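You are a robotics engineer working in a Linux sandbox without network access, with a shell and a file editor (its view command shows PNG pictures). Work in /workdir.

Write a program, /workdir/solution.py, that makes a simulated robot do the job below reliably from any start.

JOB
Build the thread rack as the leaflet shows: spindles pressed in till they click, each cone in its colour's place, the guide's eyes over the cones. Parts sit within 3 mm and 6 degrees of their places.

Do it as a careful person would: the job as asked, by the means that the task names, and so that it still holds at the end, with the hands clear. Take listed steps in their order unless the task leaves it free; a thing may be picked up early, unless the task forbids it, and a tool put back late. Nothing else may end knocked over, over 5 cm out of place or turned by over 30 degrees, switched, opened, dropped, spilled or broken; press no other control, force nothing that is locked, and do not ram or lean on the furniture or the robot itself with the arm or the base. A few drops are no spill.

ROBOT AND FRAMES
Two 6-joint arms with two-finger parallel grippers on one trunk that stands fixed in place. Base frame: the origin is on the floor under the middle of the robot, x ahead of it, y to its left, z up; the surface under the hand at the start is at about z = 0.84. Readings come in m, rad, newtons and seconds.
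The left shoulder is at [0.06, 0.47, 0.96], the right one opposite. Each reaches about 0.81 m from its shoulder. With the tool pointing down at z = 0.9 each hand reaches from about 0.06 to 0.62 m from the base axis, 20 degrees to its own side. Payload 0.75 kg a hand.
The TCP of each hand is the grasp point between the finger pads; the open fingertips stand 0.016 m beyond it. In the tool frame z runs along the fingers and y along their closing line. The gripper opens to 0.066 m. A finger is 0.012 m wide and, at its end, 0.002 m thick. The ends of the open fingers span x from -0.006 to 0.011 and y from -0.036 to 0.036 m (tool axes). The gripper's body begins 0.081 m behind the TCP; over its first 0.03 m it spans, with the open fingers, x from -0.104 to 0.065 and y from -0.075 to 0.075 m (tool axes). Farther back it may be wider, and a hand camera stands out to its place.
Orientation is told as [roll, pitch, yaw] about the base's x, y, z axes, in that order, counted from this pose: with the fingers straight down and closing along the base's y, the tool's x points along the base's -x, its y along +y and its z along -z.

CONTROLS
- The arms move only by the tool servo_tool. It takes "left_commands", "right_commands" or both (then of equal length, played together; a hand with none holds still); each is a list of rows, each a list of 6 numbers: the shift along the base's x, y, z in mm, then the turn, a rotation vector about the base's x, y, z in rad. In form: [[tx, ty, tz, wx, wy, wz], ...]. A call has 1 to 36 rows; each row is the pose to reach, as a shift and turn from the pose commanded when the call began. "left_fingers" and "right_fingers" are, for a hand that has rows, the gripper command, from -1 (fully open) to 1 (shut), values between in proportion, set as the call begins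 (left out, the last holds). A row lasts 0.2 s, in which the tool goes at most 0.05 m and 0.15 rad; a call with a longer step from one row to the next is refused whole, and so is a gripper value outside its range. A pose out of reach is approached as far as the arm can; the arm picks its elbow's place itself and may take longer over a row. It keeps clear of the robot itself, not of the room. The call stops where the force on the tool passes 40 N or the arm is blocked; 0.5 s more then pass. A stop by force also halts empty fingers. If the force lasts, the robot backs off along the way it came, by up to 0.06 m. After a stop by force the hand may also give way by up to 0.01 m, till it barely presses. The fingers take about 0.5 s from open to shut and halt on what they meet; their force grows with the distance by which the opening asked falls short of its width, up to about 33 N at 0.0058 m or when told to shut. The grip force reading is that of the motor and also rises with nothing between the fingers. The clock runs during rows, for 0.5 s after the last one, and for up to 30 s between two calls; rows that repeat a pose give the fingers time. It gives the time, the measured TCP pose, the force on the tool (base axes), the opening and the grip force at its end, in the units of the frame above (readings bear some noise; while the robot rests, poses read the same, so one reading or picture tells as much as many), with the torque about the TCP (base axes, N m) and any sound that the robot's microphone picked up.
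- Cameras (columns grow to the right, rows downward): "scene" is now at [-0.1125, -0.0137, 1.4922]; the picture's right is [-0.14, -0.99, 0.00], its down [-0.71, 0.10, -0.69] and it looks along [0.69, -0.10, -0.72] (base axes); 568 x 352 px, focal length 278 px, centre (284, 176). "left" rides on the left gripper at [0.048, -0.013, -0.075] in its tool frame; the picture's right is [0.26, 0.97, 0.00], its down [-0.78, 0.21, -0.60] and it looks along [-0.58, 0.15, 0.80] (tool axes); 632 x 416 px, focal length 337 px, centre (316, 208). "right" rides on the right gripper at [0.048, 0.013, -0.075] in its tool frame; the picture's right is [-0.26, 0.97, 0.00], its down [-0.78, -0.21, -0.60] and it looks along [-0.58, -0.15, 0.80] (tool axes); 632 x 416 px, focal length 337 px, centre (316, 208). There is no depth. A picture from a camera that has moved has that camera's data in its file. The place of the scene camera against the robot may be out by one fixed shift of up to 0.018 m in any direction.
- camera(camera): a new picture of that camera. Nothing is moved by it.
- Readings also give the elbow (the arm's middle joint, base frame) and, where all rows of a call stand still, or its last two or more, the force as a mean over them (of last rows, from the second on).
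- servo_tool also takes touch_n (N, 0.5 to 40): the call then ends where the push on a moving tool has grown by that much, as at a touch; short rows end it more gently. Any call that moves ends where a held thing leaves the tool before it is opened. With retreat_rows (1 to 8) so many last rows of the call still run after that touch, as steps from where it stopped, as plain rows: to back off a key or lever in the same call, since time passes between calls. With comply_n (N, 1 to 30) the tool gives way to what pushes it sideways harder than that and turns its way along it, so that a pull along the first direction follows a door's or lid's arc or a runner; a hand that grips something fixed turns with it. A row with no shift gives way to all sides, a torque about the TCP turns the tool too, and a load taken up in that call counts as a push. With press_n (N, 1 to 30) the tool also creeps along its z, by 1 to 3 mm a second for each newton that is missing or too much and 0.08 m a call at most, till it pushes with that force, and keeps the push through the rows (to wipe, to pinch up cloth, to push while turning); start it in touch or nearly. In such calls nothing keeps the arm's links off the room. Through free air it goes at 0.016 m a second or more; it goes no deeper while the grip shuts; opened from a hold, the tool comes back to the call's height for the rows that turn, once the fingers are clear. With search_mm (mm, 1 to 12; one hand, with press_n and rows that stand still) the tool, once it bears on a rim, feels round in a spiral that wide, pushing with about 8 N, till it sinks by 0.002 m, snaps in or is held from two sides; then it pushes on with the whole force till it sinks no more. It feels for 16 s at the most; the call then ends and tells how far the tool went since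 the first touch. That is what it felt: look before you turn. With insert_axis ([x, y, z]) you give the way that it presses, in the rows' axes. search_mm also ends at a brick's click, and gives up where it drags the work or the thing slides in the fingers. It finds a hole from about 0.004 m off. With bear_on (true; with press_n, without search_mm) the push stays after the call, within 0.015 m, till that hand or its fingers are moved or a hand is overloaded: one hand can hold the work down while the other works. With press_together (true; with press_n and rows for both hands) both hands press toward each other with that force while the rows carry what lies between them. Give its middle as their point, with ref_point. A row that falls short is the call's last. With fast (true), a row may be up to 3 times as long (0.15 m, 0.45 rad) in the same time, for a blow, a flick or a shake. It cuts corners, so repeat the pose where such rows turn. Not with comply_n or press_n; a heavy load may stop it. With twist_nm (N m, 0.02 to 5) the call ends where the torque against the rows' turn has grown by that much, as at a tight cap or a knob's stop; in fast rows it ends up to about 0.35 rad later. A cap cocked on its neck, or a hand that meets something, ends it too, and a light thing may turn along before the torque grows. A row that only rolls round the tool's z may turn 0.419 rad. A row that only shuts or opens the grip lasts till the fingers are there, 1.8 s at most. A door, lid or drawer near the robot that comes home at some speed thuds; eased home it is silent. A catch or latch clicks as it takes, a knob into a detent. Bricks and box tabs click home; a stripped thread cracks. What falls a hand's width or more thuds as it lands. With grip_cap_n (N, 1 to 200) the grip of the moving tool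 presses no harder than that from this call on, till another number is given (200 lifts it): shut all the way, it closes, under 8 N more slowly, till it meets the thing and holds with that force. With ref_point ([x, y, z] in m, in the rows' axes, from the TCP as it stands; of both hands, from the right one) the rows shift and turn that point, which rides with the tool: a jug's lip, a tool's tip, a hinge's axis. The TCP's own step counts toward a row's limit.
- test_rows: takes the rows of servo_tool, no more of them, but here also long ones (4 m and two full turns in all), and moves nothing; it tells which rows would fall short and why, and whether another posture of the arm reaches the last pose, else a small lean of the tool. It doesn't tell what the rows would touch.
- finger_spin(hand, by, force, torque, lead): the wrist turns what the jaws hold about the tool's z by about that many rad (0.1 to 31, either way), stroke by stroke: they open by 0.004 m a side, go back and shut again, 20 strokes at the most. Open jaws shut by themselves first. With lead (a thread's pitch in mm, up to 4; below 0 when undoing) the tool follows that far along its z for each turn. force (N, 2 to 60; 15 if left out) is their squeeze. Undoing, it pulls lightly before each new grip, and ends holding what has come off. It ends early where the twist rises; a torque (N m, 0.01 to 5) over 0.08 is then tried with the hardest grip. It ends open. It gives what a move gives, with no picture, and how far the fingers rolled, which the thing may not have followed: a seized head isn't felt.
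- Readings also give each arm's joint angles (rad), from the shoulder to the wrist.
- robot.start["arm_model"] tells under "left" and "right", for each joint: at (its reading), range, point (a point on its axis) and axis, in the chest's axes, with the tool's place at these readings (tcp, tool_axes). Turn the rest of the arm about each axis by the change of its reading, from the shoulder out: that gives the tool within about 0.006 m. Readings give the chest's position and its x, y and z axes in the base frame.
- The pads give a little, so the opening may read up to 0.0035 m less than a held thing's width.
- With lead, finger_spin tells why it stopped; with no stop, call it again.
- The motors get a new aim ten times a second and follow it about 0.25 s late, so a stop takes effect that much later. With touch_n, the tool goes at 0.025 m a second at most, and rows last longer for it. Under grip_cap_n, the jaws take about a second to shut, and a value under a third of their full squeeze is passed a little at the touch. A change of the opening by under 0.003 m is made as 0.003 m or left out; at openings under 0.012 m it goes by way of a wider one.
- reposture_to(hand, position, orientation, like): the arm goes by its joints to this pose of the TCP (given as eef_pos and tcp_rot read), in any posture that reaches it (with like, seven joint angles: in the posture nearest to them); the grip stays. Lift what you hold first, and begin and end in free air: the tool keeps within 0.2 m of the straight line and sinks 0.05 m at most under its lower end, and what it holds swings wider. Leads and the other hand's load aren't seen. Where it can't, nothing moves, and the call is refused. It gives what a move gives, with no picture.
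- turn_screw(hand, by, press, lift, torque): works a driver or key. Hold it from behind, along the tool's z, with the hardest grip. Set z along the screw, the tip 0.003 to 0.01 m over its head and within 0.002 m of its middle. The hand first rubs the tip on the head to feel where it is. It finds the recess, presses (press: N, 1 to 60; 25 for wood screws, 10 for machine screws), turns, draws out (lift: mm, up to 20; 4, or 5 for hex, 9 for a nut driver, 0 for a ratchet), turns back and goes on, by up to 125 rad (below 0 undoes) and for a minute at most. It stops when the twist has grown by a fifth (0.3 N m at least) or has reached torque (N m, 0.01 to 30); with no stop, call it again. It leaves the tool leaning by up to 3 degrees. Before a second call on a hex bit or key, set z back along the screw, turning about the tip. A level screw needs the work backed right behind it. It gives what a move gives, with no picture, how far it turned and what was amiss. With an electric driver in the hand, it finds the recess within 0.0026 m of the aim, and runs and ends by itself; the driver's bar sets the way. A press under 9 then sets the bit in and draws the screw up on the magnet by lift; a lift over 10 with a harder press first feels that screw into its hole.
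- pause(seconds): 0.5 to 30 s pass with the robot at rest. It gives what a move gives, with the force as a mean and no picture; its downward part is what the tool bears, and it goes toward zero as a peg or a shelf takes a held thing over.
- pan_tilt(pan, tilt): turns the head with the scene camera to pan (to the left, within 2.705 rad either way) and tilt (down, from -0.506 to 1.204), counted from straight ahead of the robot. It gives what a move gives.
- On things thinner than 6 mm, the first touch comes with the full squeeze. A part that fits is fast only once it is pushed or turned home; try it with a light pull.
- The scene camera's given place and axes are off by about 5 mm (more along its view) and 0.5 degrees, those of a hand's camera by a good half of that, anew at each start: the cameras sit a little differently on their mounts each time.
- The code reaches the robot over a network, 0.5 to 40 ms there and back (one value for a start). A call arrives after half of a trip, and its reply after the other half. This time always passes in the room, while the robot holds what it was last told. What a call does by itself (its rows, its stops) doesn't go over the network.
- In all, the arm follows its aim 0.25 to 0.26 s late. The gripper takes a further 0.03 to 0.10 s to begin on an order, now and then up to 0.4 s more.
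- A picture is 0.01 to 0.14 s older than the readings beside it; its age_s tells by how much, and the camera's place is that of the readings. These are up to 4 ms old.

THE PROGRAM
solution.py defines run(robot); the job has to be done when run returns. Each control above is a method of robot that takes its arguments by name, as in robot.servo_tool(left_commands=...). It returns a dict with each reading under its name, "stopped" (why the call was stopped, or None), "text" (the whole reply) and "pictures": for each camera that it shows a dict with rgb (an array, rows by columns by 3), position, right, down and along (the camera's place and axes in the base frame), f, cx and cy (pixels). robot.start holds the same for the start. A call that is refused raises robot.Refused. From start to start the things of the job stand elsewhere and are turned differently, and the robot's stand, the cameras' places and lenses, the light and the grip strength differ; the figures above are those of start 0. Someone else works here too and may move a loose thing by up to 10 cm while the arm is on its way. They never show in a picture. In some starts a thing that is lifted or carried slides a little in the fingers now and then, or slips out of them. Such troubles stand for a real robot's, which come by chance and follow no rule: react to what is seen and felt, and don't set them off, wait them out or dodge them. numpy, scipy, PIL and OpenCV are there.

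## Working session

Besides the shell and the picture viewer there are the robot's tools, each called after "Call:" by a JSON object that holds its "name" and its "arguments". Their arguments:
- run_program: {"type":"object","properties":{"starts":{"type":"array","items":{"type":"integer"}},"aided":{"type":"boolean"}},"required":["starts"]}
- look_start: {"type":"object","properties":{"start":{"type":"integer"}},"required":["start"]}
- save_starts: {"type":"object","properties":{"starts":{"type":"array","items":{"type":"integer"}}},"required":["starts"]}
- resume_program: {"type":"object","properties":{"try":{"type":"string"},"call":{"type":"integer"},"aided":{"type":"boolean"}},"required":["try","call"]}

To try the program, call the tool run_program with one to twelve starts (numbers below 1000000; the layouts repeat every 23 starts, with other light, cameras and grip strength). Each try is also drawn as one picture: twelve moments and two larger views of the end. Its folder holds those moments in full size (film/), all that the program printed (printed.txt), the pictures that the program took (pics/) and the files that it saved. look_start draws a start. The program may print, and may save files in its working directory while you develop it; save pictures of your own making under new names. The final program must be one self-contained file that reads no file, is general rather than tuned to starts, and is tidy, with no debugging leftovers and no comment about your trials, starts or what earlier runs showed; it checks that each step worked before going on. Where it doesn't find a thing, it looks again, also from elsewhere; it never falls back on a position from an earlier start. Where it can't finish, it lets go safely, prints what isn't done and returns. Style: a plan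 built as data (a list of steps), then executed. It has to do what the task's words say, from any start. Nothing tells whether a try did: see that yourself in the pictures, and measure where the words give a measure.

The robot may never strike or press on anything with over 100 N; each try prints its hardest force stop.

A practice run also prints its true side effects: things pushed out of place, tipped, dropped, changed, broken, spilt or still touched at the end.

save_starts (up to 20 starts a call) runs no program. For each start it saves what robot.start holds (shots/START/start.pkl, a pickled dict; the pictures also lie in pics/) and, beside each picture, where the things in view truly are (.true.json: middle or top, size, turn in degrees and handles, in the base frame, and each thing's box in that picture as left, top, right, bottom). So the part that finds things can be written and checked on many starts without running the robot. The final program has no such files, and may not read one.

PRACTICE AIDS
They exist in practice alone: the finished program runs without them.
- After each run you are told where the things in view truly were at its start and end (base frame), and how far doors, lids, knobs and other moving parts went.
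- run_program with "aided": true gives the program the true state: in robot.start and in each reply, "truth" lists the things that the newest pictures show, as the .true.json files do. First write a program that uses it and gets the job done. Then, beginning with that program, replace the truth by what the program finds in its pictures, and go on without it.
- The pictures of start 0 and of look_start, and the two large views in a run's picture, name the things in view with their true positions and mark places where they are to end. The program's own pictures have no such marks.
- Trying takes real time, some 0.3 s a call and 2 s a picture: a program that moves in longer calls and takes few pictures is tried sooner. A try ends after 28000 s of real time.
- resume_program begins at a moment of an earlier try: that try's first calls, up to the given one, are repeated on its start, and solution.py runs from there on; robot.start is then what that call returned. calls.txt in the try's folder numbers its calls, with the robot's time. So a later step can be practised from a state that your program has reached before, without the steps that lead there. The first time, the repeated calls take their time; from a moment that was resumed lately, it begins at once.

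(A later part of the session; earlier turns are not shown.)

```bash
cd /workdir && wc -l src/*.py dev/*.py && cat build.py && cat src/a_geo.py src/b_solids.py src/c_kit.py
```

```text
   121 src/a_geo.py
   162 src/b_solids.py
   148 src/c_kit.py
    72 src/d_belief.py
   250 src/e_vision.py
   189 src/f_arm.py
   154 src/g_cell.py
   230 src/h_lookout.py
   103 src/i_kinds.py
   194 src/j_planner.py
   264 src/k_handler.py
   115 src/l_job.py
     4 dev/a2.py
    12 dev/a3.py
    15 dev/aims.py
    22 dev/ba.py
    46 dev/ba1.py
    49 dev/ba2.py
    49 dev/ba3.py
    20 dev/c1.py
    17 dev/dbg.py
    29 dev/dims.py
    21 dev/e1.py
    20 dev/e2.py
    26 dev/e3.py
    20 dev/e4.py
    22 dev/e5.py
    10 dev/e6.py
    17 dev/f1.py
    70 dev/f2.py
    11 dev/f3.py
    29 dev/f4.py
    24 dev/f5.py
    99 dev/geo.py
    49 dev/h0.py
   100 dev/hooks.py
    11 dev/ke.py
    32 dev/ke2.py
    40 dev/kin0.py
    31 dev/kp.py
     5 dev/lg.py
    10 dev/lib.py
    11 dev/plot.py
   125 dev/solids.py
    17 dev/t1.py
    14 dev/t2.py
    14 dev/t3.py
    12 dev/t4.py
    15 dev/t5.py
    12 dev/tb.py
    22 dev/tw.py
    34 dev/vis0.py
    15 dev/x1.py
    42 dev/x2.py
     7 dev/x3.py
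    14 dev/x4.py
     1 dev/x5.py
    33 dev/x6.py
    11 dev/x7.py
    20 dev/x8.py
  3331 total
#!/usr/bin/env python3
"""build.py [experiment.py [run call]] : final build, or dev build with hooks and an experiment"""
import glob,sys,pickle,base64,zlib
s=''.join(open(f).read().rstrip('\n')+'\n\n\n' for f in sorted(glob.glob('/workdir/src/*.py'))).rstrip('\n')+'\n'
if len(sys.argv)>1:
    s+=open('/workdir/dev/dbg.py').read()+open('/workdir/dev/hooks.py').read()
    st=None
    if len(sys.argv)>2:
        st=pickle.load(open(glob.glob(f'/workdir/runs/{sys.argv[2]}/states.pkl')[0],'rb'))[int(sys.argv[3])]
    s+='RESUME=pickle.loads(zlib.decompress(base64.b64decode(%r)))\n'%base64.b64encode(zlib.compress(pickle.dumps(st)))
    s+=open('/workdir/dev/'+sys.argv[1]).read()+'\ndef run(robot): dev_run(robot,body)\n'
open('/workdir/solution.py','w').write(s);compile(s,'solution.py','exec');print(s.count('\n'),'lines')
"""Builds the thread rack of the leaflet with a two-armed robot."""
import contextlib
import dataclasses
import functools
import itertools
import math

import cv2
import numpy as np
from scipy import ndimage, optimize, spatial
from scipy.spatial.transform import Rotation

# ---------------------------------------------------------------------------
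# Poses: 4 x 4 matrices in metres
# ---------------------------------------------------------------------------
MM = 0.001
DEG = math.pi / 180
X, Y, Z = range(3)
UP = np.array([0.0, 0.0, 1.0])
TOOL_DOWN = np.diag([-1.0, 1.0, -1.0])


def turn(vector):
    return cv2.Rodrigues(np.asarray(vector, float))[0]


def turn_of(matrix):
    return Rotation.from_matrix(matrix[:3, :3]).as_rotvec()


def rot(axis, angle):
    """Turn about axis X, Y or Z; an array of angles gives an array of matrices."""
    i, j = (axis + 1) % 3, (axis + 2) % 3
    out = np.zeros(np.shape(angle) + (3, 3))
    out[..., axis, axis] = 1
    out[..., i, i] = out[..., j, j] = np.cos(angle)
    out[..., j, i] = np.sin(angle)
    out[..., i, j] = -out[..., j, i]
    return out


def pose(place=(0, 0, 0), rotation=None):
    out = np.eye(4)
    out[:3, 3] = place
    if rotation is not None:
        out[:3, :3] = rotation
    return out


def inverse(t):
    return pose(-t[:3, :3].T @ t[:3, 3], t[:3, :3].T)


def apply(t, points):
    return np.asarray(points, float) @ t[:3, :3].T + t[:3, 3]


def moved(t, shift, spin=(0, 0, 0)):
    """The pose shifted, and turned about its own origin, in the outer frame's axes."""
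    return pose(t[:3, 3] + shift, turn(spin) @ t[:3, :3])


def lifted(t, height):
    return moved(t, UP * height)


def backed(tool, distance):
    return tool @ pose((0, 0, -distance))


def gap(a, b):
    """Shift and turn that take pose a to pose b."""
    return np.r_[b[:3, 3] - a[:3, 3], turn_of(b[:3, :3] @ a[:3, :3].T)]


def small_move(six):
    return pose(six[:3], turn(six[3:]))


def adjoint(t):
    """Takes a small shift and turn from a pose's own axes to the outer frame."""
    out = np.zeros((6, 6))
    out[:3, :3] = out[3:, 3:] = t[:3, :3]
    out[:3, 3:] = np.cross(t[:3, 3], t[:3, :3].T).T
    return out


def between(a, b, count):
    """Poses on the straight way from a to b, without a."""
    step = gap(a, b) / count
    return [moved(a, step[:3] * i, step[3:] * i) for i in range(1, count + 1)]


def norm(v):
    return np.sqrt(np.square(v).sum(-1))


def unit(v):
    v = np.asarray(v, float)
    return v / np.maximum(norm(v), 1e-12)[..., None]


def swing(a, b):
    """The shortest turn, as a vector, that takes direction a to direction b."""
    axis = np.cross(a, b)
    return unit(axis) * math.atan2(norm(axis), np.dot(a, b))


def lean(t):
    """Angle between a pose's z axis and the vertical."""
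    return math.acos(np.clip(t[2, 2], -1, 1))


def heading(v):
    return math.atan2(v[1], v[0])


def wrap(a, period=2 * math.pi):
    return (a + period / 2) % period - period / 2


# ---------------------------------------------------------------------------
# Solids and the shapes made of them (sizes in mm)
# ---------------------------------------------------------------------------
def thinned(points, spacing):
    return points[np.unique(np.round(points / spacing), axis=0, return_index=True)[1]]


class Hull:
    """A convex solid, given by its corners."""

    def __init__(self, corners):
        self.corners = np.array(corners, float) * MM
        hull = spatial.ConvexHull(self.corners)
        self.planes = np.unique(hull.equations.round(7), axis=0)
        self.faces = self.corners[hull.simplices]

    def skin(self, spacing):
        """Points all over the surface."""
        points = []
        for face in self.faces:
            n = int(norm(face - face[[1, 2, 0]]).max() / spacing * 2) + 1
            shares = [(i, j, n - i - j) for i in range(n + 1) for j in range(n + 1 - i)]
            points.append(np.array(shares) @ face / n)
        return np.vstack([self.corners, thinned(np.vstack(points), spacing)])

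    def distance(self, points):
        return (points @ self.planes[:, :3].T + self.planes[:, 3]).max(1)

    def hides(self, points, eye, margin):
        """Whether the line from each point to the eye passes through the solid."""
        start = points @ self.planes[:, :3].T + self.planes[:, 3] - margin
        rate = (eye - points) @ self.planes[:, :3].T
        cut = -start / np.where(np.abs(rate) < 1e-12, 1e-12, rate)
        entering = rate <= -1e-12
        return (np.where(entering, cut, 0).max(1, initial=0)
                < np.where(entering, 1, cut).min(1, initial=1))


def block(x0, x1, y0, y1, z0, z1):
    return Hull(list(itertools.product((x0, x1), (y0, y1), (z0, z1))))


class Frustum:
    """A cut cone along z, with radius r0 at z0 and r1 at z1, and perhaps a bore."""

    def __init__(self, z0, r0, z1, r1, bore=0.0, at=(0, 0)):
        self.z0, self.r0, self.z1, self.r1, self.bore = np.array([z0, r0, z1, r1, bore]) * MM
        self.at = np.array([*at, 0.0]) * MM
        self.slope = (self.r1 - self.r0) / (self.z1 - self.z0)
        self.corners = np.vstack([circle(z, r, at, 16)[0] for z, r in ((z0, r0), (z1, r1))])

    def radius(self, z):
        return self.r0 + self.slope * (z - self.z0)

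    def skin(self, spacing):
        rings = [(z, self.radius(z)) for z in np.linspace(self.z0, self.z1, int((self.z1 - self.z0) / spacing) + 2)]
        rings += [(z, r) for z in (self.z0, self.z1) for r in np.arange(0, self.radius(z) - spacing / 2, 1.5 * spacing)]
        return np.vstack([circle(z / MM, r / MM, self.at / MM, int(6 * r / spacing) + 4)[0] for z, r in rings])

    def distance(self, points):
        p = points - self.at
        out = norm(p[:, :2]) - self.radius(np.clip(p[:, 2], self.z0, self.z1))
        return np.maximum(out, np.maximum(self.z0 - p[:, 2], p[:, 2] - self.z1))

    def hides(self, points, eye, margin):
        p, ray = points - self.at, eye - points
        rise = np.where(np.abs(ray[:, 2]) < 1e-9, 1e-9, ray[:, 2])
        ends = np.sort([(self.z0 - margin - p[:, 2]) / rise, (self.z1 + margin - p[:, 2]) / rise], axis=0)
        near, far = np.clip(ends, 0, 1)
        r, growth = self.radius(p[:, 2]) + margin, self.slope * rise
        a = (ray[:, :2] ** 2).sum(1) - growth ** 2
        b = (p[:, :2] * ray[:, :2]).sum(1) - r * growth
        steps = np.array([near, far, np.clip(-b / np.maximum(a, 1e-12), near, far)])
        off_axis = norm(p[:, :2] + steps[..., None] * ray[:, :2])
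        inside = (off_axis < r + steps * growth).any(0)
        return (near < far) & inside & (off_axis.max(0) > self.bore - margin)

    def outline(self, eye, count):
        """The two lines along which the side turns away from the eye."""
        e = eye - self.at
        ratio = self.radius(e[2]) / max(math.hypot(e[0], e[1]), 1e-9)
        if abs(ratio) >= 1:
            return []
        angles = heading(e) + np.array([-1, 1]) * math.acos(ratio)
        return [segment(*((self.at + [r * math.cos(a), r * math.sin(a), z]) / MM
                          for z, r in ((self.z0, self.r0), (self.z1, self.r1))), count) for a in angles]


class Ball:
    def __init__(self, r):
        self.r = r * MM
        self.corners = np.vstack([np.eye(3), -np.eye(3)]) * self.r

    def distance(self, points):
        return norm(points) - self.r

    def hides(self, points, eye, margin):
        ray = eye - points
        nearest = np.clip(-(points * ray).sum(1) / (ray ** 2).sum(1), 0, 1)
        return norm(points + nearest[:, None] * ray) < self.r + margin


def segment(a, b, count=None):
    """Points on a straight edge, and its direction at each."""
    a, b = np.array(a, float), np.array(b, float)
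    count = count or int(np.clip(norm(b - a) / 1.5, 5, 60))
    share = (np.arange(count) + 1) / (count + 1)
    return (a + share[:, None] * (b - a)) * MM, np.tile(unit(b - a), (count, 1))


def circle(z, r, at=(0, 0), count=None):
    count = count or int(np.clip(r * 4, 24, 72))
    a = np.arange(count) * 2 * math.pi / count
    points = np.c_[at[0] + r * np.cos(a), at[1] + r * np.sin(a), np.full(count, z)]
    return points * MM, np.c_[-np.sin(a), np.cos(a), np.zeros(count)]


def rectangle(x0, x1, y0, y1, z):
    corners = [(x0, y0, z), (x1, y0, z), (x1, y1, z), (x0, y1, z)]
    return [segment(corners[i - 1], corners[i]) for i in range(4)]


def uprights(x0, x1, y0, y1, z0, z1):
    return [segment((x, y, z0), (x, y, z1)) for x in (x0, x1) for y in (y0, y1)]


def block_edges(x0, x1, y0, y1, z0, z1):
    return rectangle(x0, x1, y0, y1, z0) + rectangle(x0, x1, y0, y1, z1) + uprights(x0, x1, y0, y1, z0, z1)


class Shape:
    """A kind of thing: its solids, its sharp edges, and the round sides that show an outline."""

    def __init__(self, solids, edges=(), sides=()):
        self.solids, self.edges, self.sides = solids, list(edges), sides
        self.corners = np.vstack([s.corners for s in solids])
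        self.middle = (self.corners.min(0) + self.corners.max(0)) / 2
        self.size = norm(self.corners - self.middle).max()
        self.height = self.corners[:, Z].max()

    def skin(self):
        return np.vstack([s.skin(7 * MM) for s in self.solids])

    def contour(self, eye):
        """Points, directions and edge numbers of all that may show as an edge from the eye."""
        lines = list(self.edges)
        for side in self.sides:
            lines += side.outline(eye, int(np.clip((side.z1 - side.z0) / (2 * MM), 4, 40)))
        return (np.vstack([p for p, _ in lines]), np.vstack([d for _, d in lines]),
                np.concatenate([np.full(len(p), i) for i, (p, _) in enumerate(lines)]))

    def hides(self, points, eye, margin):
        hidden = np.zeros(len(points), bool)
        ray, offset = unit(eye - points), self.middle - points
        near = (offset ** 2).sum(1) - (offset * ray).sum(1) ** 2 < (self.size + abs(margin) * 2) ** 2
        if near.any():
            hidden[near] = np.any([s.hides(points[near], eye, margin) for s in self.solids], axis=0)
        return hidden

    def distance(self, points):
        return np.min([s.distance(points) for s in self.solids], axis=0)
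# ---------------------------------------------------------------------------
# The kit. Each shape has its origin in the middle of its foot.
# ---------------------------------------------------------------------------
TABLE = 0.84
BOARD_TOP = TABLE + 11 * MM
BOARD_HALF = np.array([150, 360]) * MM
TABLE_AREA = np.array([[-210, -600], [280, 600]]) * MM
STAND_PLACES = [(-95, 180), (0, 180), (95, 180)]
MAST_BLOCK_PLACE = (50, 325)
BASE_TOP = 18
HOLE_PLACES = {"left": (-22, 85), "middle": (-22, 0), "right": (-22, -85)}
SOCKET_PLACE = (42, 0)


def round_shape(solids, rims):
    return Shape(solids, [circle(z, r) for z, r in rims], solids)


def make_base():
    slab = (-60, 60, -125, 125, 0, BASE_TOP)
    x = SOCKET_PLACE[0]
    socket = (x - 13.7, x + 13.7, -13.7, 13.7, BASE_TOP, 44)
    edges = block_edges(*slab) + block_edges(*socket) + rectangle(x - 6.6, x + 6.6, -6.6, 6.6, 44)
    return Shape([block(*slab), block(*socket)], edges + [circle(BASE_TOP, 5.35, at) for at in HOLE_PLACES.values()])


def make_guide():
    hub, bar = (-10.7, 10.7, -10.7, 10.7, 0, 21.7), (-4.5, 4.5, -91.3, 91.3, 0.5, 11.5)
    solids, edges = [block(*hub), block(*bar)], block_edges(*hub) + block_edges(*bar)
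    for _, y in HOLE_PLACES.values():
        solids += [Frustum(1.5, 8.4, 4.5, 8.4, 5, (-64, y)), block(-56, -4.5, y - 1.3, y + 1.3, 1.7, 4.3)]
        edges += [circle(3, 8.9, (-64, y)), circle(3, 4.6, (-64, y))]
    return Shape(solids, edges)


BOARD = Shape([block(-150, 150, -360, 360, -11, 0)], rectangle(-148.3, 148.3, -358.3, 358.3, 0))
TABLE_TOP = Shape([block(-212, 470, -610, 610, -100, -11)])
STAND = round_shape([Frustum(0, 13.9, 19.5, 13.9)], [(0, 13.9), (19.5, 13.9)])
MAST_BLOCK = Shape([block(-20, 20, -20, 20, 0, 29.5)], block_edges(-20, 20, -20, 20, 0, 29.5))
LEAFLET = Shape([block(-60, 60, -170, 170, 0, 280)])
BASE = make_base()
GUIDE = make_guide()
SPINDLE = round_shape([Frustum(0, 5, 84, 5), Frustum(84, 5, 90, 3.4)], [(0, 5), (84, 5), (90, 3.4)])
PAD = round_shape([Frustum(0, 27.9, 9, 27.9, 5.6)], [(0, 27.9), (9, 27.9), (9, 5.6), (0, 5.6)])
HOLDER = round_shape([Frustum(0, 18.9, 36, 14.5, 5.55)], [(0, 18.9), (36, 14.5), (36, 5.55), (0, 5.55)])
CONE = round_shape([Frustum(0, 23.5, 9.5, 22.4), Frustum(9.5, 27.7, 97, 19), Frustum(97, 10.3, 106, 9.5, 6.9)],
                   [(0, 23.5), (9.5, 27.7), (97, 19), (97, 10.3), (106, 9.5), (106, 6.9), (0, 20.9)])
MAST = Shape([block(-6, 6, -6, 6, 0, 196), block(-4.5, 4.5, -4.5, 4.5, 196, 200)],
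             block_edges(-6, 6, -6, 6, 0, 196) + rectangle(-4.5, 4.5, -4.5, 4.5, 200))

# ---------------------------------------------------------------------------
# The robot's build
# ---------------------------------------------------------------------------
SIDES = {"left": 1, "right": -1}
SHOULDER = np.array([0.06, 0.47, 0.96])
UPPER_ARM, FOREARM, HAND = np.array([0.06, 0.0, 0.3]), 0.3, 0.1997
WRIST_TO_TOOL = rot(Y, math.pi / 2)
LOWEST = np.array([-2.0, -1.5, 0.42, -2.97, 0.14, -2.97])
HIGHEST = np.array([2.0, 1.15, 2.7, 2.97, 2.1, 2.97])
WIDEST = 66 * MM
DECK = Shape([block(-200, 220, -700, 700, 600, 835)])
CAMERA_AXES = np.array([[-0.2562, 0.9666, 0], [-0.7758, -0.2056, -0.5965], [-0.5766, -0.1528, 0.8026]]).T


def make_finger(side):
    """One finger in the tool's axes, with the gripper shut."""
    def mirrored(points):
        return [(x, side * y, z) for x, y, z in points]

    a, b, inner, lower, outer = mirrored([(9.54, 0.32, 16.35), (-0.56, -0.05, 15.44), (18.75, 5.7, -35),
                                          (-18.54, 4.93, -35), (20.12, 21.91, -35)])
    blade = [a, b, inner, lower, outer] + mirrored([(-0.5, 1.5, 15.4), (-18.5, 21.9, -35)])
    root = mirrored((x, y, z) for x, z in ((19, -35), (27.5, -45), (28.8, -52), (24, -59), (-18.5, -35), (-24, -59))
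                    for y in (1.6 - 0.1 * z, 7 - 0.43 * z))
    slide = mirrored(itertools.product((-22, 20), (3, 34), (-59, -83)))
    return Shape([Hull(blade), Hull(root), Hull(slide)], [segment(a, b, 6), segment(b, lower), segment(a, outer)])


FINGERS = {side: make_finger(side) for side in (1, -1)}
PALM = Shape([block(-30, 26, -75, 75, -111, -83), block(-30, 30, -30, 30, -175, -111),
              Hull([(x, y, z) for y in (-23, 23) for x, z in ((-102, -95), (-112, -117), (-100, -135), (-70, -150),
                                                               (-30, -150), (-30, -111))])])
CAMERA_CASES = {side: Shape([block(26, 67, -side * 27, -side * 2, -102, -74)]) for side in (1, -1)}
LIMB_SHARES = np.array([0, 0.3, 0.55, 0.8, 1, 1.2, 1.35, 1.5, 1.65, 1.78, 1.9, 2, 2.2])
LIMB_WEIGHTS = np.clip(1 - np.abs(LIMB_SHARES[:, None] - np.arange(4)), 0, 1)
LIMB_BALLS = [Shape([Ball(r)]) for r in (90, 60, 60, 65, 70, 55, 40, 40, 45, 55, 55, 50, 45)]


def camera_mount(side):
    """Where a hand's camera is meant to sit, in the tool's axes."""
    mirror = np.diag([1, -side, 1])
    axes = Rotation.from_matrix(mirror @ CAMERA_AXES @ np.diag([-side, 1, 1])).as_matrix()
    return pose((0.048, -side * 0.013, -0.075), axes)


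def links(shoulder, q):
    """For joint angles (..., 6): the tool's pose, the joints' axes, and shoulder, elbow, wrist and TCP."""
    q = np.asarray(q, float)
    upper = rot(Z, q[..., 0]) @ rot(Y, q[..., 1])
    fore = upper @ rot(Y, q[..., 2] - math.pi / 2) @ rot(X, q[..., 3])
    hand = fore @ rot(Y, q[..., 4]) @ rot(X, q[..., 5])
    elbow = shoulder + upper @ UPPER_ARM
    wrist = elbow + fore[..., X] * FOREARM
    tool = np.zeros(q.shape[:-1] + (4, 4))
    tool[..., :3, :3], tool[..., :3, 3], tool[..., 3, 3] = hand @ WRIST_TO_TOOL, wrist + hand[..., X] * HAND, 1
    zero = np.zeros_like(elbow)
    axes = np.stack([zero + UP, upper[..., Y], upper[..., Y], fore[..., X], fore[..., Y], hand[..., X]], -2)
    return tool, axes, np.stack([zero + shoulder, elbow, wrist, tool[..., :3, 3]], -2)


def joint_angles(shoulder, tool):
    """Joint angles for tool poses (..., 4, 4), elbow up; a pose out of reach gets a straight arm."""
    wrist = tool[..., :3, 3] - HAND * tool[..., :3, Z] - shoulder
    upper, crook, span = norm(UPPER_ARM), math.atan2(UPPER_ARM[X], UPPER_ARM[Z]), norm(wrist)
    bend = np.arccos(np.clip((span ** 2 - upper ** 2 - FOREARM ** 2) / (2 * upper * FOREARM), -1, 1))
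    rise = np.arcsin(wrist[..., Z] / span) + np.arctan2(FOREARM * np.sin(bend), upper + FOREARM * np.cos(bend))
    waist = np.arctan2(wrist[..., Y], wrist[..., X])
    m = np.swapaxes(rot(Z, waist) @ rot(Y, bend - rise), -1, -2) @ tool[..., :3, :3] @ WRIST_TO_TOOL.T
    return np.stack([waist, math.pi / 2 - crook - rise, bend + crook, np.arctan2(m[..., 1, 0], -m[..., 2, 0]),
                     np.arccos(np.clip(m[..., 0, 0], -1, 1)), np.arctan2(m[..., 0, 1], m[..., 0, 2])], -1)


def joint_twists(shoulder, q):
    """Shift (of the origin) and turn that one radian of each joint gives: (..., 6 joints, 6)."""
    _, axes, points = links(shoulder, q)
    return np.concatenate([np.cross(points[..., [0, 0, 1, 2, 2, 2], :], axes), axes], -1)


def weight_torques(shoulder, q):
    """Torque of the arm's own weight about each joint, in N m."""
    tool, _, points = links(shoulder, q)
    middles = np.stack([0.32 * points[..., 0, :] + 0.68 * points[..., 1, :], points[..., 1:3, :].mean(-2),
                        tool[..., :3, :] @ np.array([-0.008, 0, -0.11, 1])], -2)
    carried = np.array([[0, 0, 0], [1, 1, 1], [0, 1, 1], [0, 0, 1], [0, 0, 1], [0, 0, 1]]) * [7.8, 7.4, 6.4]
    twists, moments = joint_twists(shoulder, q), carried @ middles
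    return twists[..., 4] * moments[..., X] - twists[..., 3] * moments[..., Y] - twists[..., Z] * carried.sum(1)


def joint_room(q):
    """How far the joint nearest to its limit is from it."""
    return np.minimum(q - LOWEST, HIGHEST - q).min(-1)


def grip_axes(azimuth, tilt):
    """The tool's axes with level fingers and the camera on top, leaning from straight down by tilt."""
    return rot(Z, azimuth) @ rot(Y, -tilt) @ np.diag([1.0, -1.0, -1.0])
```

```bash
cd /workdir && cat src/d_belief.py src/e_vision.py
```

```text
# ---------------------------------------------------------------------------
# What is believed of where things, hands and cameras are: one Kalman filter
# ---------------------------------------------------------------------------
def doubts(shift, spin):
    """Six standard deviations from millimetres and degrees, each given as one number or three."""
    return np.r_[np.broadcast_to(shift, 3) * MM, np.broadcast_to(spin, 3) * DEG]


class Belief:
    def __init__(self):
        self.value, self.cov = np.zeros(0), np.zeros((0, 0))

    def add(self, deviations):
        part = slice(len(self.value), len(self.value) + len(deviations))
        self.value, self.cov = np.pad(self.value, (0, len(deviations))), np.pad(self.cov, (0, len(deviations)))
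        self.cov[part, part] = np.diag(np.square(deviations))
        return part

    def fade(self, part, keep, cov):
        """Keeps only a share of what is known of a part; the rest gives way to cov."""
        self.value[part] *= keep
        self.cov[part, :] *= keep
        self.cov[:, part] *= keep
        self.cov[part, part] += (1 - keep ** 2) * cov


class Body:
    """Something whose pose is an offset from its parent's, with a correction that the belief holds."""

    def __init__(self, belief, name, shape=None, rim=-0.1 * MM):
        self.belief, self.name, self.shape, self.rim = belief, name, shape, rim
        self.part = belief.add(np.zeros(6))
        self.parent, self.offset, self.missing = None, None, False

    @property
    def pose(self):
        own = self.offset @ small_move(self.belief.value[self.part])
        return self.parent.pose @ own if self.parent else own

    @property
    def known(self):
        return self.offset is not None and not self.missing and (self.parent is None or self.parent.known)

    @property
    def middle(self):
        return apply(self.pose, self.shape.middle)

    def sway(self):
        """How the body shifts and turns with each number of the belief."""
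        out = self.parent.sway() if self.parent else np.zeros((6, len(self.belief.value)))
        out[:, self.part] += adjoint(self.pose)
        return out

    def spread(self, deviations, about):
        axes = np.eye(6) if about is None else adjoint(inverse(self.pose) @ about)
        return axes * np.square(deviations) @ axes.T

    def put(self, where, deviations, parent=None, about=None):
        """Begins anew with this pose, doubted along and about the axes of the pose `about` (or its own)."""
        self.parent, self.offset = parent, inverse(parent.pose) @ where if parent else where
        self.belief.value[self.part], self.missing = 0, False
        self.belief.fade(self.part, 0, self.spread(deviations, about))

    def loosen(self, deviations, about=None):
        self.belief.cov[self.part, self.part] += self.spread(deviations, about)

    def doubt(self, point, other=None):
        """Covariance of a point of this body, alone or against another body."""
        rates = adjoint(pose(-point))[:3] @ (self.sway() - (other.sway() if other else 0))
        return rates @ self.belief.cov @ rates.T


# ---------------------------------------------------------------------------
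# Seeing: the edges of the shapes are fitted to the edges in a picture
# ---------------------------------------------------------------------------
GAMMA = 2.2
DIRECTIONS = 12


@dataclasses.dataclass(frozen=True)
class Tint:
    """A colour as logarithms of red to green, blue to green, and brightness to that of the mat."""
    mean: tuple
    spread: tuple


MAT_TINT = Tint((-0.28, 0.01, 0.0), (0.08, 0.08, 9.0))


def vivid(image):
    grey = image.mean(2, keepdims=True)
    return grey + 1.5 * (image - grey)


@dataclasses.dataclass
class Trace:
    """The part of a body's contour that a camera should see, in the body's own axes."""
    points: np.ndarray
    directions: np.ndarray
    weights: np.ndarray


class View:
    """One picture and the camera that took it."""

    def __init__(self, picture, camera, arm):
        self.camera, self.arm, self.focal, self.sights = camera, arm, picture["f"], {}
        self.centre = np.array([picture["cx"], picture["cy"]]) - 0.5
        self.rgb = np.asarray(picture["rgb"], np.float32)
        self.size = np.array(self.rgb.shape[1::-1])
        self.light = cv2.GaussianBlur(vivid((self.rgb / 255) ** GAMMA), (0, 0), 0.6)

    def project(self, points):
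        local = apply(inverse(self.camera.pose), points)
        return self.centre + self.focal * local[..., :2] / np.maximum(local[..., 2:], 1e-3)

    def shows(self, pixels):
        return ((pixels > 4) & (pixels < self.size - 5)).all(-1)

    def point_at(self, pixels, height):
        """Where the rays of these pixels meet a level plane."""
        eye = self.camera.pose
        rays = (np.asarray(pixels) - self.centre) / self.focal @ eye[:3, :2].T + eye[:3, Z]
        return eye[:3, 3] + rays * (height - eye[Z, 3]) / np.minimum(rays[..., Z:], -1e-3)

    def rates(self, points):
        """Pixels of some points, their depth, and how the pixels move with a shift and turn of the points."""
        eye = self.camera.pose
        local = apply(inverse(eye), points)
        depth = np.maximum(local[:, Z:], 1e-3)
        slopes = local[:, :2] / depth
        by_shift = (eye[:3, :2].T - slopes[..., None] * eye[:3, Z]) * (self.focal / depth)[..., None]
        by_turn = np.cross(points[:, None], by_shift)
        return self.centre + self.focal * slopes, depth[:, 0], np.concatenate([by_shift, by_turn], -1)

    def lay_out(self, trace, where):
        """Pixels, their normals, depths and rates for a trace at a pose."""
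        pixels, depth, rates = self.rates(apply(where, trace.points))
        along = unit(np.einsum("nij,nj->ni", rates[..., :3], trace.directions @ where[:3, :3].T))
        return pixels, np.c_[-along[:, 1], along[:, 0]], depth, rates

    def trace(self, shape, where, blockers):
        """Works out which edges of a shape show; blockers are (shape, pose, margin)."""
        eye = self.camera.pose[:3, 3]
        points, directions, lines = shape.contour(apply(inverse(where), eye))
        pixels, normals, depth, _ = self.lay_out(Trace(points, directions, None), where)
        shown = np.flatnonzero(self.shows(pixels) & (depth > 0.02))
        for other, place, margin in [(shape, where, -0.05 * MM)] + blockers:
            if len(shown):
                back = inverse(place)
                shown = shown[~other.hides(apply(back @ where, points[shown]), apply(back, eye), margin)]
        shown = shown[np.unique(np.c_[lines[shown], pixels[shown] // 2], axis=0, return_index=True)[1]]
        pixels, normals, lines = pixels[shown], normals[shown], lines[shown]
        apart = pixels[:, None] - pixels
        blurred_together = ((norm(apart) < 12) & (np.abs((apart * normals[:, None]).sum(-1)) < 2.5)
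                            & (lines[:, None] != lines) & (np.abs(normals @ normals.T) > 0.9)).any(1)
        weights = np.minimum(1, 5 / np.bincount(lines)[lines]) * np.where(blurred_together, 0.15, 1)
        return Trace(points[shown], directions[shown], weights)

    def nearest_edges(self, pixels, normals, reach):
        """For each point, the offset of the likeliest edge along its normal, and how clear that edge is."""
        half = int(max(3, 2.5 * reach)) * 2 + 2
        steps = np.arange(-half, half + 1) / 2
        sideways = np.c_[normals[:, 1], -normals[:, 0]]
        profile = 0
        for aside in (-1, 0, 1):
            grid = ((pixels + aside * sideways)[:, None] + steps[:, None] * normals[:, None]).astype(np.float32)
            profile = profile + cv2.remap(self.light, grid, None, cv2.INTER_CUBIC, borderMode=cv2.BORDER_REPLICATE) / 3
        slope = norm(profile[:, 2:] - profile[:, :-2])
        before, here, after, steps = slope[:, :-2], slope[:, 1:-1], slope[:, 2:], steps[2:-2]
        level = np.maximum(profile[:, 2:-2].mean(-1), 0.004)
        strength = here * 255 / GAMMA * level ** (1 / GAMMA - 1)
        score = np.where((here >= before) & (here > after), strength / (strength + 12), 0)
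        best = np.arange(len(pixels)), (score * np.exp(-0.5 * (steps / reach) ** 2)).argmax(1)
        bend = np.minimum(before[best] - 2 * here[best] + after[best], -1e-9)
        offsets = steps[best[1]] + 0.5 * np.clip(0.5 * (before[best] - after[best]) / bend, -0.5, 0.5)
        return offsets, (score[best] > 0) * strength[best] ** 2 / (strength[best] ** 2 + 36)

    def support(self, trace, where):
        """The share of a trace that lies on edges of the picture."""
        if len(trace.points) == 0:
            return 0.0
        offsets, clear = self.nearest_edges(*self.lay_out(trace, where)[:2], 1.5)
        return float(np.mean(np.minimum(1, 1.5 * clear) * np.exp(-0.5 * (offsets / 0.8) ** 2)))

    def edge_maps(self):
        """How much each pixel looks like an edge, for each direction of the edge's normal."""
        image = cv2.GaussianBlur(vivid(self.rgb), (0, 0), 1.0)
        dx, dy = cv2.Sobel(image, -1, 1, 0) / 8, cv2.Sobel(image, -1, 0, 1) / 8
        xx, xy, yy = (dx * dx).sum(2), (dx * dy).sum(2), (dy * dy).sum(2)
        angles = np.arange(DIRECTIONS, dtype=np.float32)[:, None, None] * math.pi / DIRECTIONS
        slopes = np.sqrt(np.abs((xx + yy) / 2 + (xx - yy) / 2 * np.cos(2 * angles) + xy * np.sin(2 * angles)))
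        excess = np.maximum(slopes - np.roll(slopes, DIRECTIONS // 2, 0), 0)
        return excess / (excess + 3)

    def slide(self, pixels, normals, reach, slack=0):
        """Slides a contour over the picture: the best few (score, shift) within reach."""
        rim = reach + slack
        total, chosen = 0, np.unique(np.linspace(0, len(pixels) - 1, 90).astype(int))
        kinds = np.round(np.arctan2(normals[:, 1], normals[:, 0]) * DIRECTIONS / math.pi).astype(int) % DIRECTIONS
        for pixel, kind in zip(pixels[chosen], kinds[chosen]):
            window = cv2.getRectSubPix(self.edge_maps[kind], (2 * rim + 1,) * 2, tuple(pixel))
            total = total + (cv2.dilate(window, np.ones((2 * slack + 1,) * 2)) if slack else window)
        total = cv2.GaussianBlur(total / len(chosen), (0, 0), 0.5 + slack / 2)
        total -= np.median(total)
        rows, columns = np.nonzero(total == cv2.dilate(total, np.ones((5, 5))))
        return [(float(total[rows[i], columns[i]]), np.array([columns[i], rows[i]]) - rim)
                for i in np.argsort(-total[rows, columns])[:4]]

    def tints(self):
        red, green, blue = np.moveaxis(np.log(cv2.GaussianBlur(self.rgb, (0, 0), 0.8) + 8), 2, 0)
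        tints = np.dstack([red - green, blue - green, (red + green + blue) / 3])
        mat = norm((tints - MAT_TINT.mean) / MAT_TINT.spread) < 1.5
        tints[..., 2] -= np.median(tints[mat, 2]) if mat.mean() > 0.02 else np.percentile(tints[..., 2], 90) - 1
        return tints

    def likeness(self, tint, rows=slice(None), columns=slice(None)):
        return np.exp(-0.5 * (((self.tints[rows, columns] - tint.mean) / tint.spread) ** 2).sum(-1)).astype(np.float32)

    def tinted(self, kind, where):
        """How well the picture's colours suit a thing of this kind at this pose."""
        core = np.vstack([0.6 * s.corners + 0.4 * s.corners.mean(0) for s in kind.shape.solids[kind.coloured]])
        pixels = self.project(apply(where, core))
        columns, rows = pixels[self.shows(pixels)].round().astype(int).T
        return float(self.likeness(kind.tint, rows, columns).sum() / len(pixels))

    def sees(self, body, needed=0.4):
        support, count = self.sights.get(body, (0, 0))
        return support > needed and count >= 15

    def misses(self, body, needed=0.4):
        support, count = self.sights.get(body, (0, 0))
        return support <= needed and count >= 30


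def rough_shifts(view, traces):
    """Finds roughly where each body's contour lies, so that the shifts of all agree with the belief."""
    belief, eye_sway = view.camera.belief, view.camera.sway()
    entries = []
    for body, trace in traces.items():
        if len(trace.points) < 12 or body.shape is BOARD:
            continue
        pixels, normals, _, rates = view.lay_out(trace, body.pose)
        sway, middle = body.sway() - eye_sway, rates.mean(0)
        cov = sway @ belief.cov @ sway.T
        doubt = math.sqrt(np.trace(middle @ cov @ middle.T))
        warp = math.sqrt(np.einsum("nij,jk,nik->", rates - middle, cov, rates - middle) / len(rates))
        peaks = view.slide(pixels, normals, int(np.clip(3 * doubt + 3, 6, 80)), int(min(warp / 1.5, 4)))
        worth = 40 * min(1.0, len(pixels) / 40)
        entries.append((body, middle @ sway, 1.5 + warp / 2, [(worth * (s - 0.12), at) for s, at in peaks]))
    if not entries:
        return {}
    entries.sort(key=lambda entry: -entry[3][0][0])
    rates = np.vstack([entry[1] for entry in entries])
    cov = rates @ belief.cov @ rates.T + np.diag(np.repeat([entry[2] ** 2 for entry in entries], 2))
    beam = [(0.0, {})]
    for i, entry in enumerate(entries):
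        beam += [(gain + worth, {**shifts, i: at}) for gain, shifts in beam for worth, at in entry[3] if worth > 0]

        def cost(guess):
            rows = [2 * k + axis for k in guess[1] for axis in (0, 1)]
            shifts = np.ravel(list(guess[1].values()))
            return shifts @ np.linalg.solve(cov[np.ix_(rows, rows)], shifts) / 2 - guess[0]

        beam = sorted(beam, key=cost)[:8]
    return {entries[i][0]: at for i, at in beam[0][1].items()}


def fit_edges(view, tracer, bodies, shifts):
    """Moves the belief till the bodies' edges lie on the picture's; returns the information gained."""
    belief = view.camera.belief
    before, count = belief.value.copy(), len(belief.value)
    for stage, reach in enumerate((None, 4, 3, 2, 1.5, 1.2, 1, 1)):
        if stage in (0, 1, 4):
            traces = tracer(bodies)
        information, pull, eye_sway = np.zeros((count, count)), np.zeros(count), view.camera.sway()
        for body, trace in traces.items():
            if len(trace.points) < 4 or (reach is None and body not in shifts):
                continue
            pixels, normals, depth, rates = view.lay_out(trace, body.pose)
            if reach is None:
                offsets, weights = normals @ shifts[body], np.full(len(pixels), 1.5 / len(pixels))
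            else:
                offsets, clear = view.nearest_edges(pixels, normals, reach)
                noise = (0.4 * reach) ** 2 + (0.3 * MM * view.focal / depth) ** 2
                weights = trace.weights * clear / (1 + (offsets / (0.5 * reach)) ** 2) / noise
            rows, sway = np.einsum("ni,nij->nj", normals, rates), body.sway() - eye_sway
            information += sway.T @ (rows.T * weights @ rows) @ sway
            pull += sway.T @ (rows.T @ (weights * offsets))
        gain = np.linalg.solve(np.eye(count) + belief.cov @ information, belief.cov)
        belief.value = before + gain @ (pull + information @ (belief.value - before))
    return (gain + gain.T) / 2


def observe(view, bodies, blockers, fresh=()):
    """Refines the belief from one picture, in which the fresh bodies have just been found.
    Returns (support, points in view) for each body."""
    belief = view.camera.belief

    def tracer(chosen):
        placed = [(body, (body.shape, body.pose, body.rim)) for body in bodies if body.known]
        return {body: view.trace(body.shape, body.pose, blockers + [b for other, b in placed if other is not body])
                for body in chosen}

    before = belief.value.copy()
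    shifts = rough_shifts(view, tracer([body for body in bodies if body not in fresh]))
    shifts.update({body: np.zeros(2) for body in fresh})
    chosen = [body for body in bodies if body in shifts or body.shape is BOARD]
    for _ in range(2):
        belief.value = before.copy()
        cov = fit_edges(view, tracer, chosen, shifts)
        sights = {body: (view.support(trace, body.pose), len(trace.points)) for body, trace in tracer(bodies).items()}
        agreeing = [body for body in bodies if sights[body][0] > 0.25 and sights[body][1] >= 6]
        if set(agreeing) == set(chosen):
            break
        chosen = agreeing
    belief.cov = cov
    return sights
```

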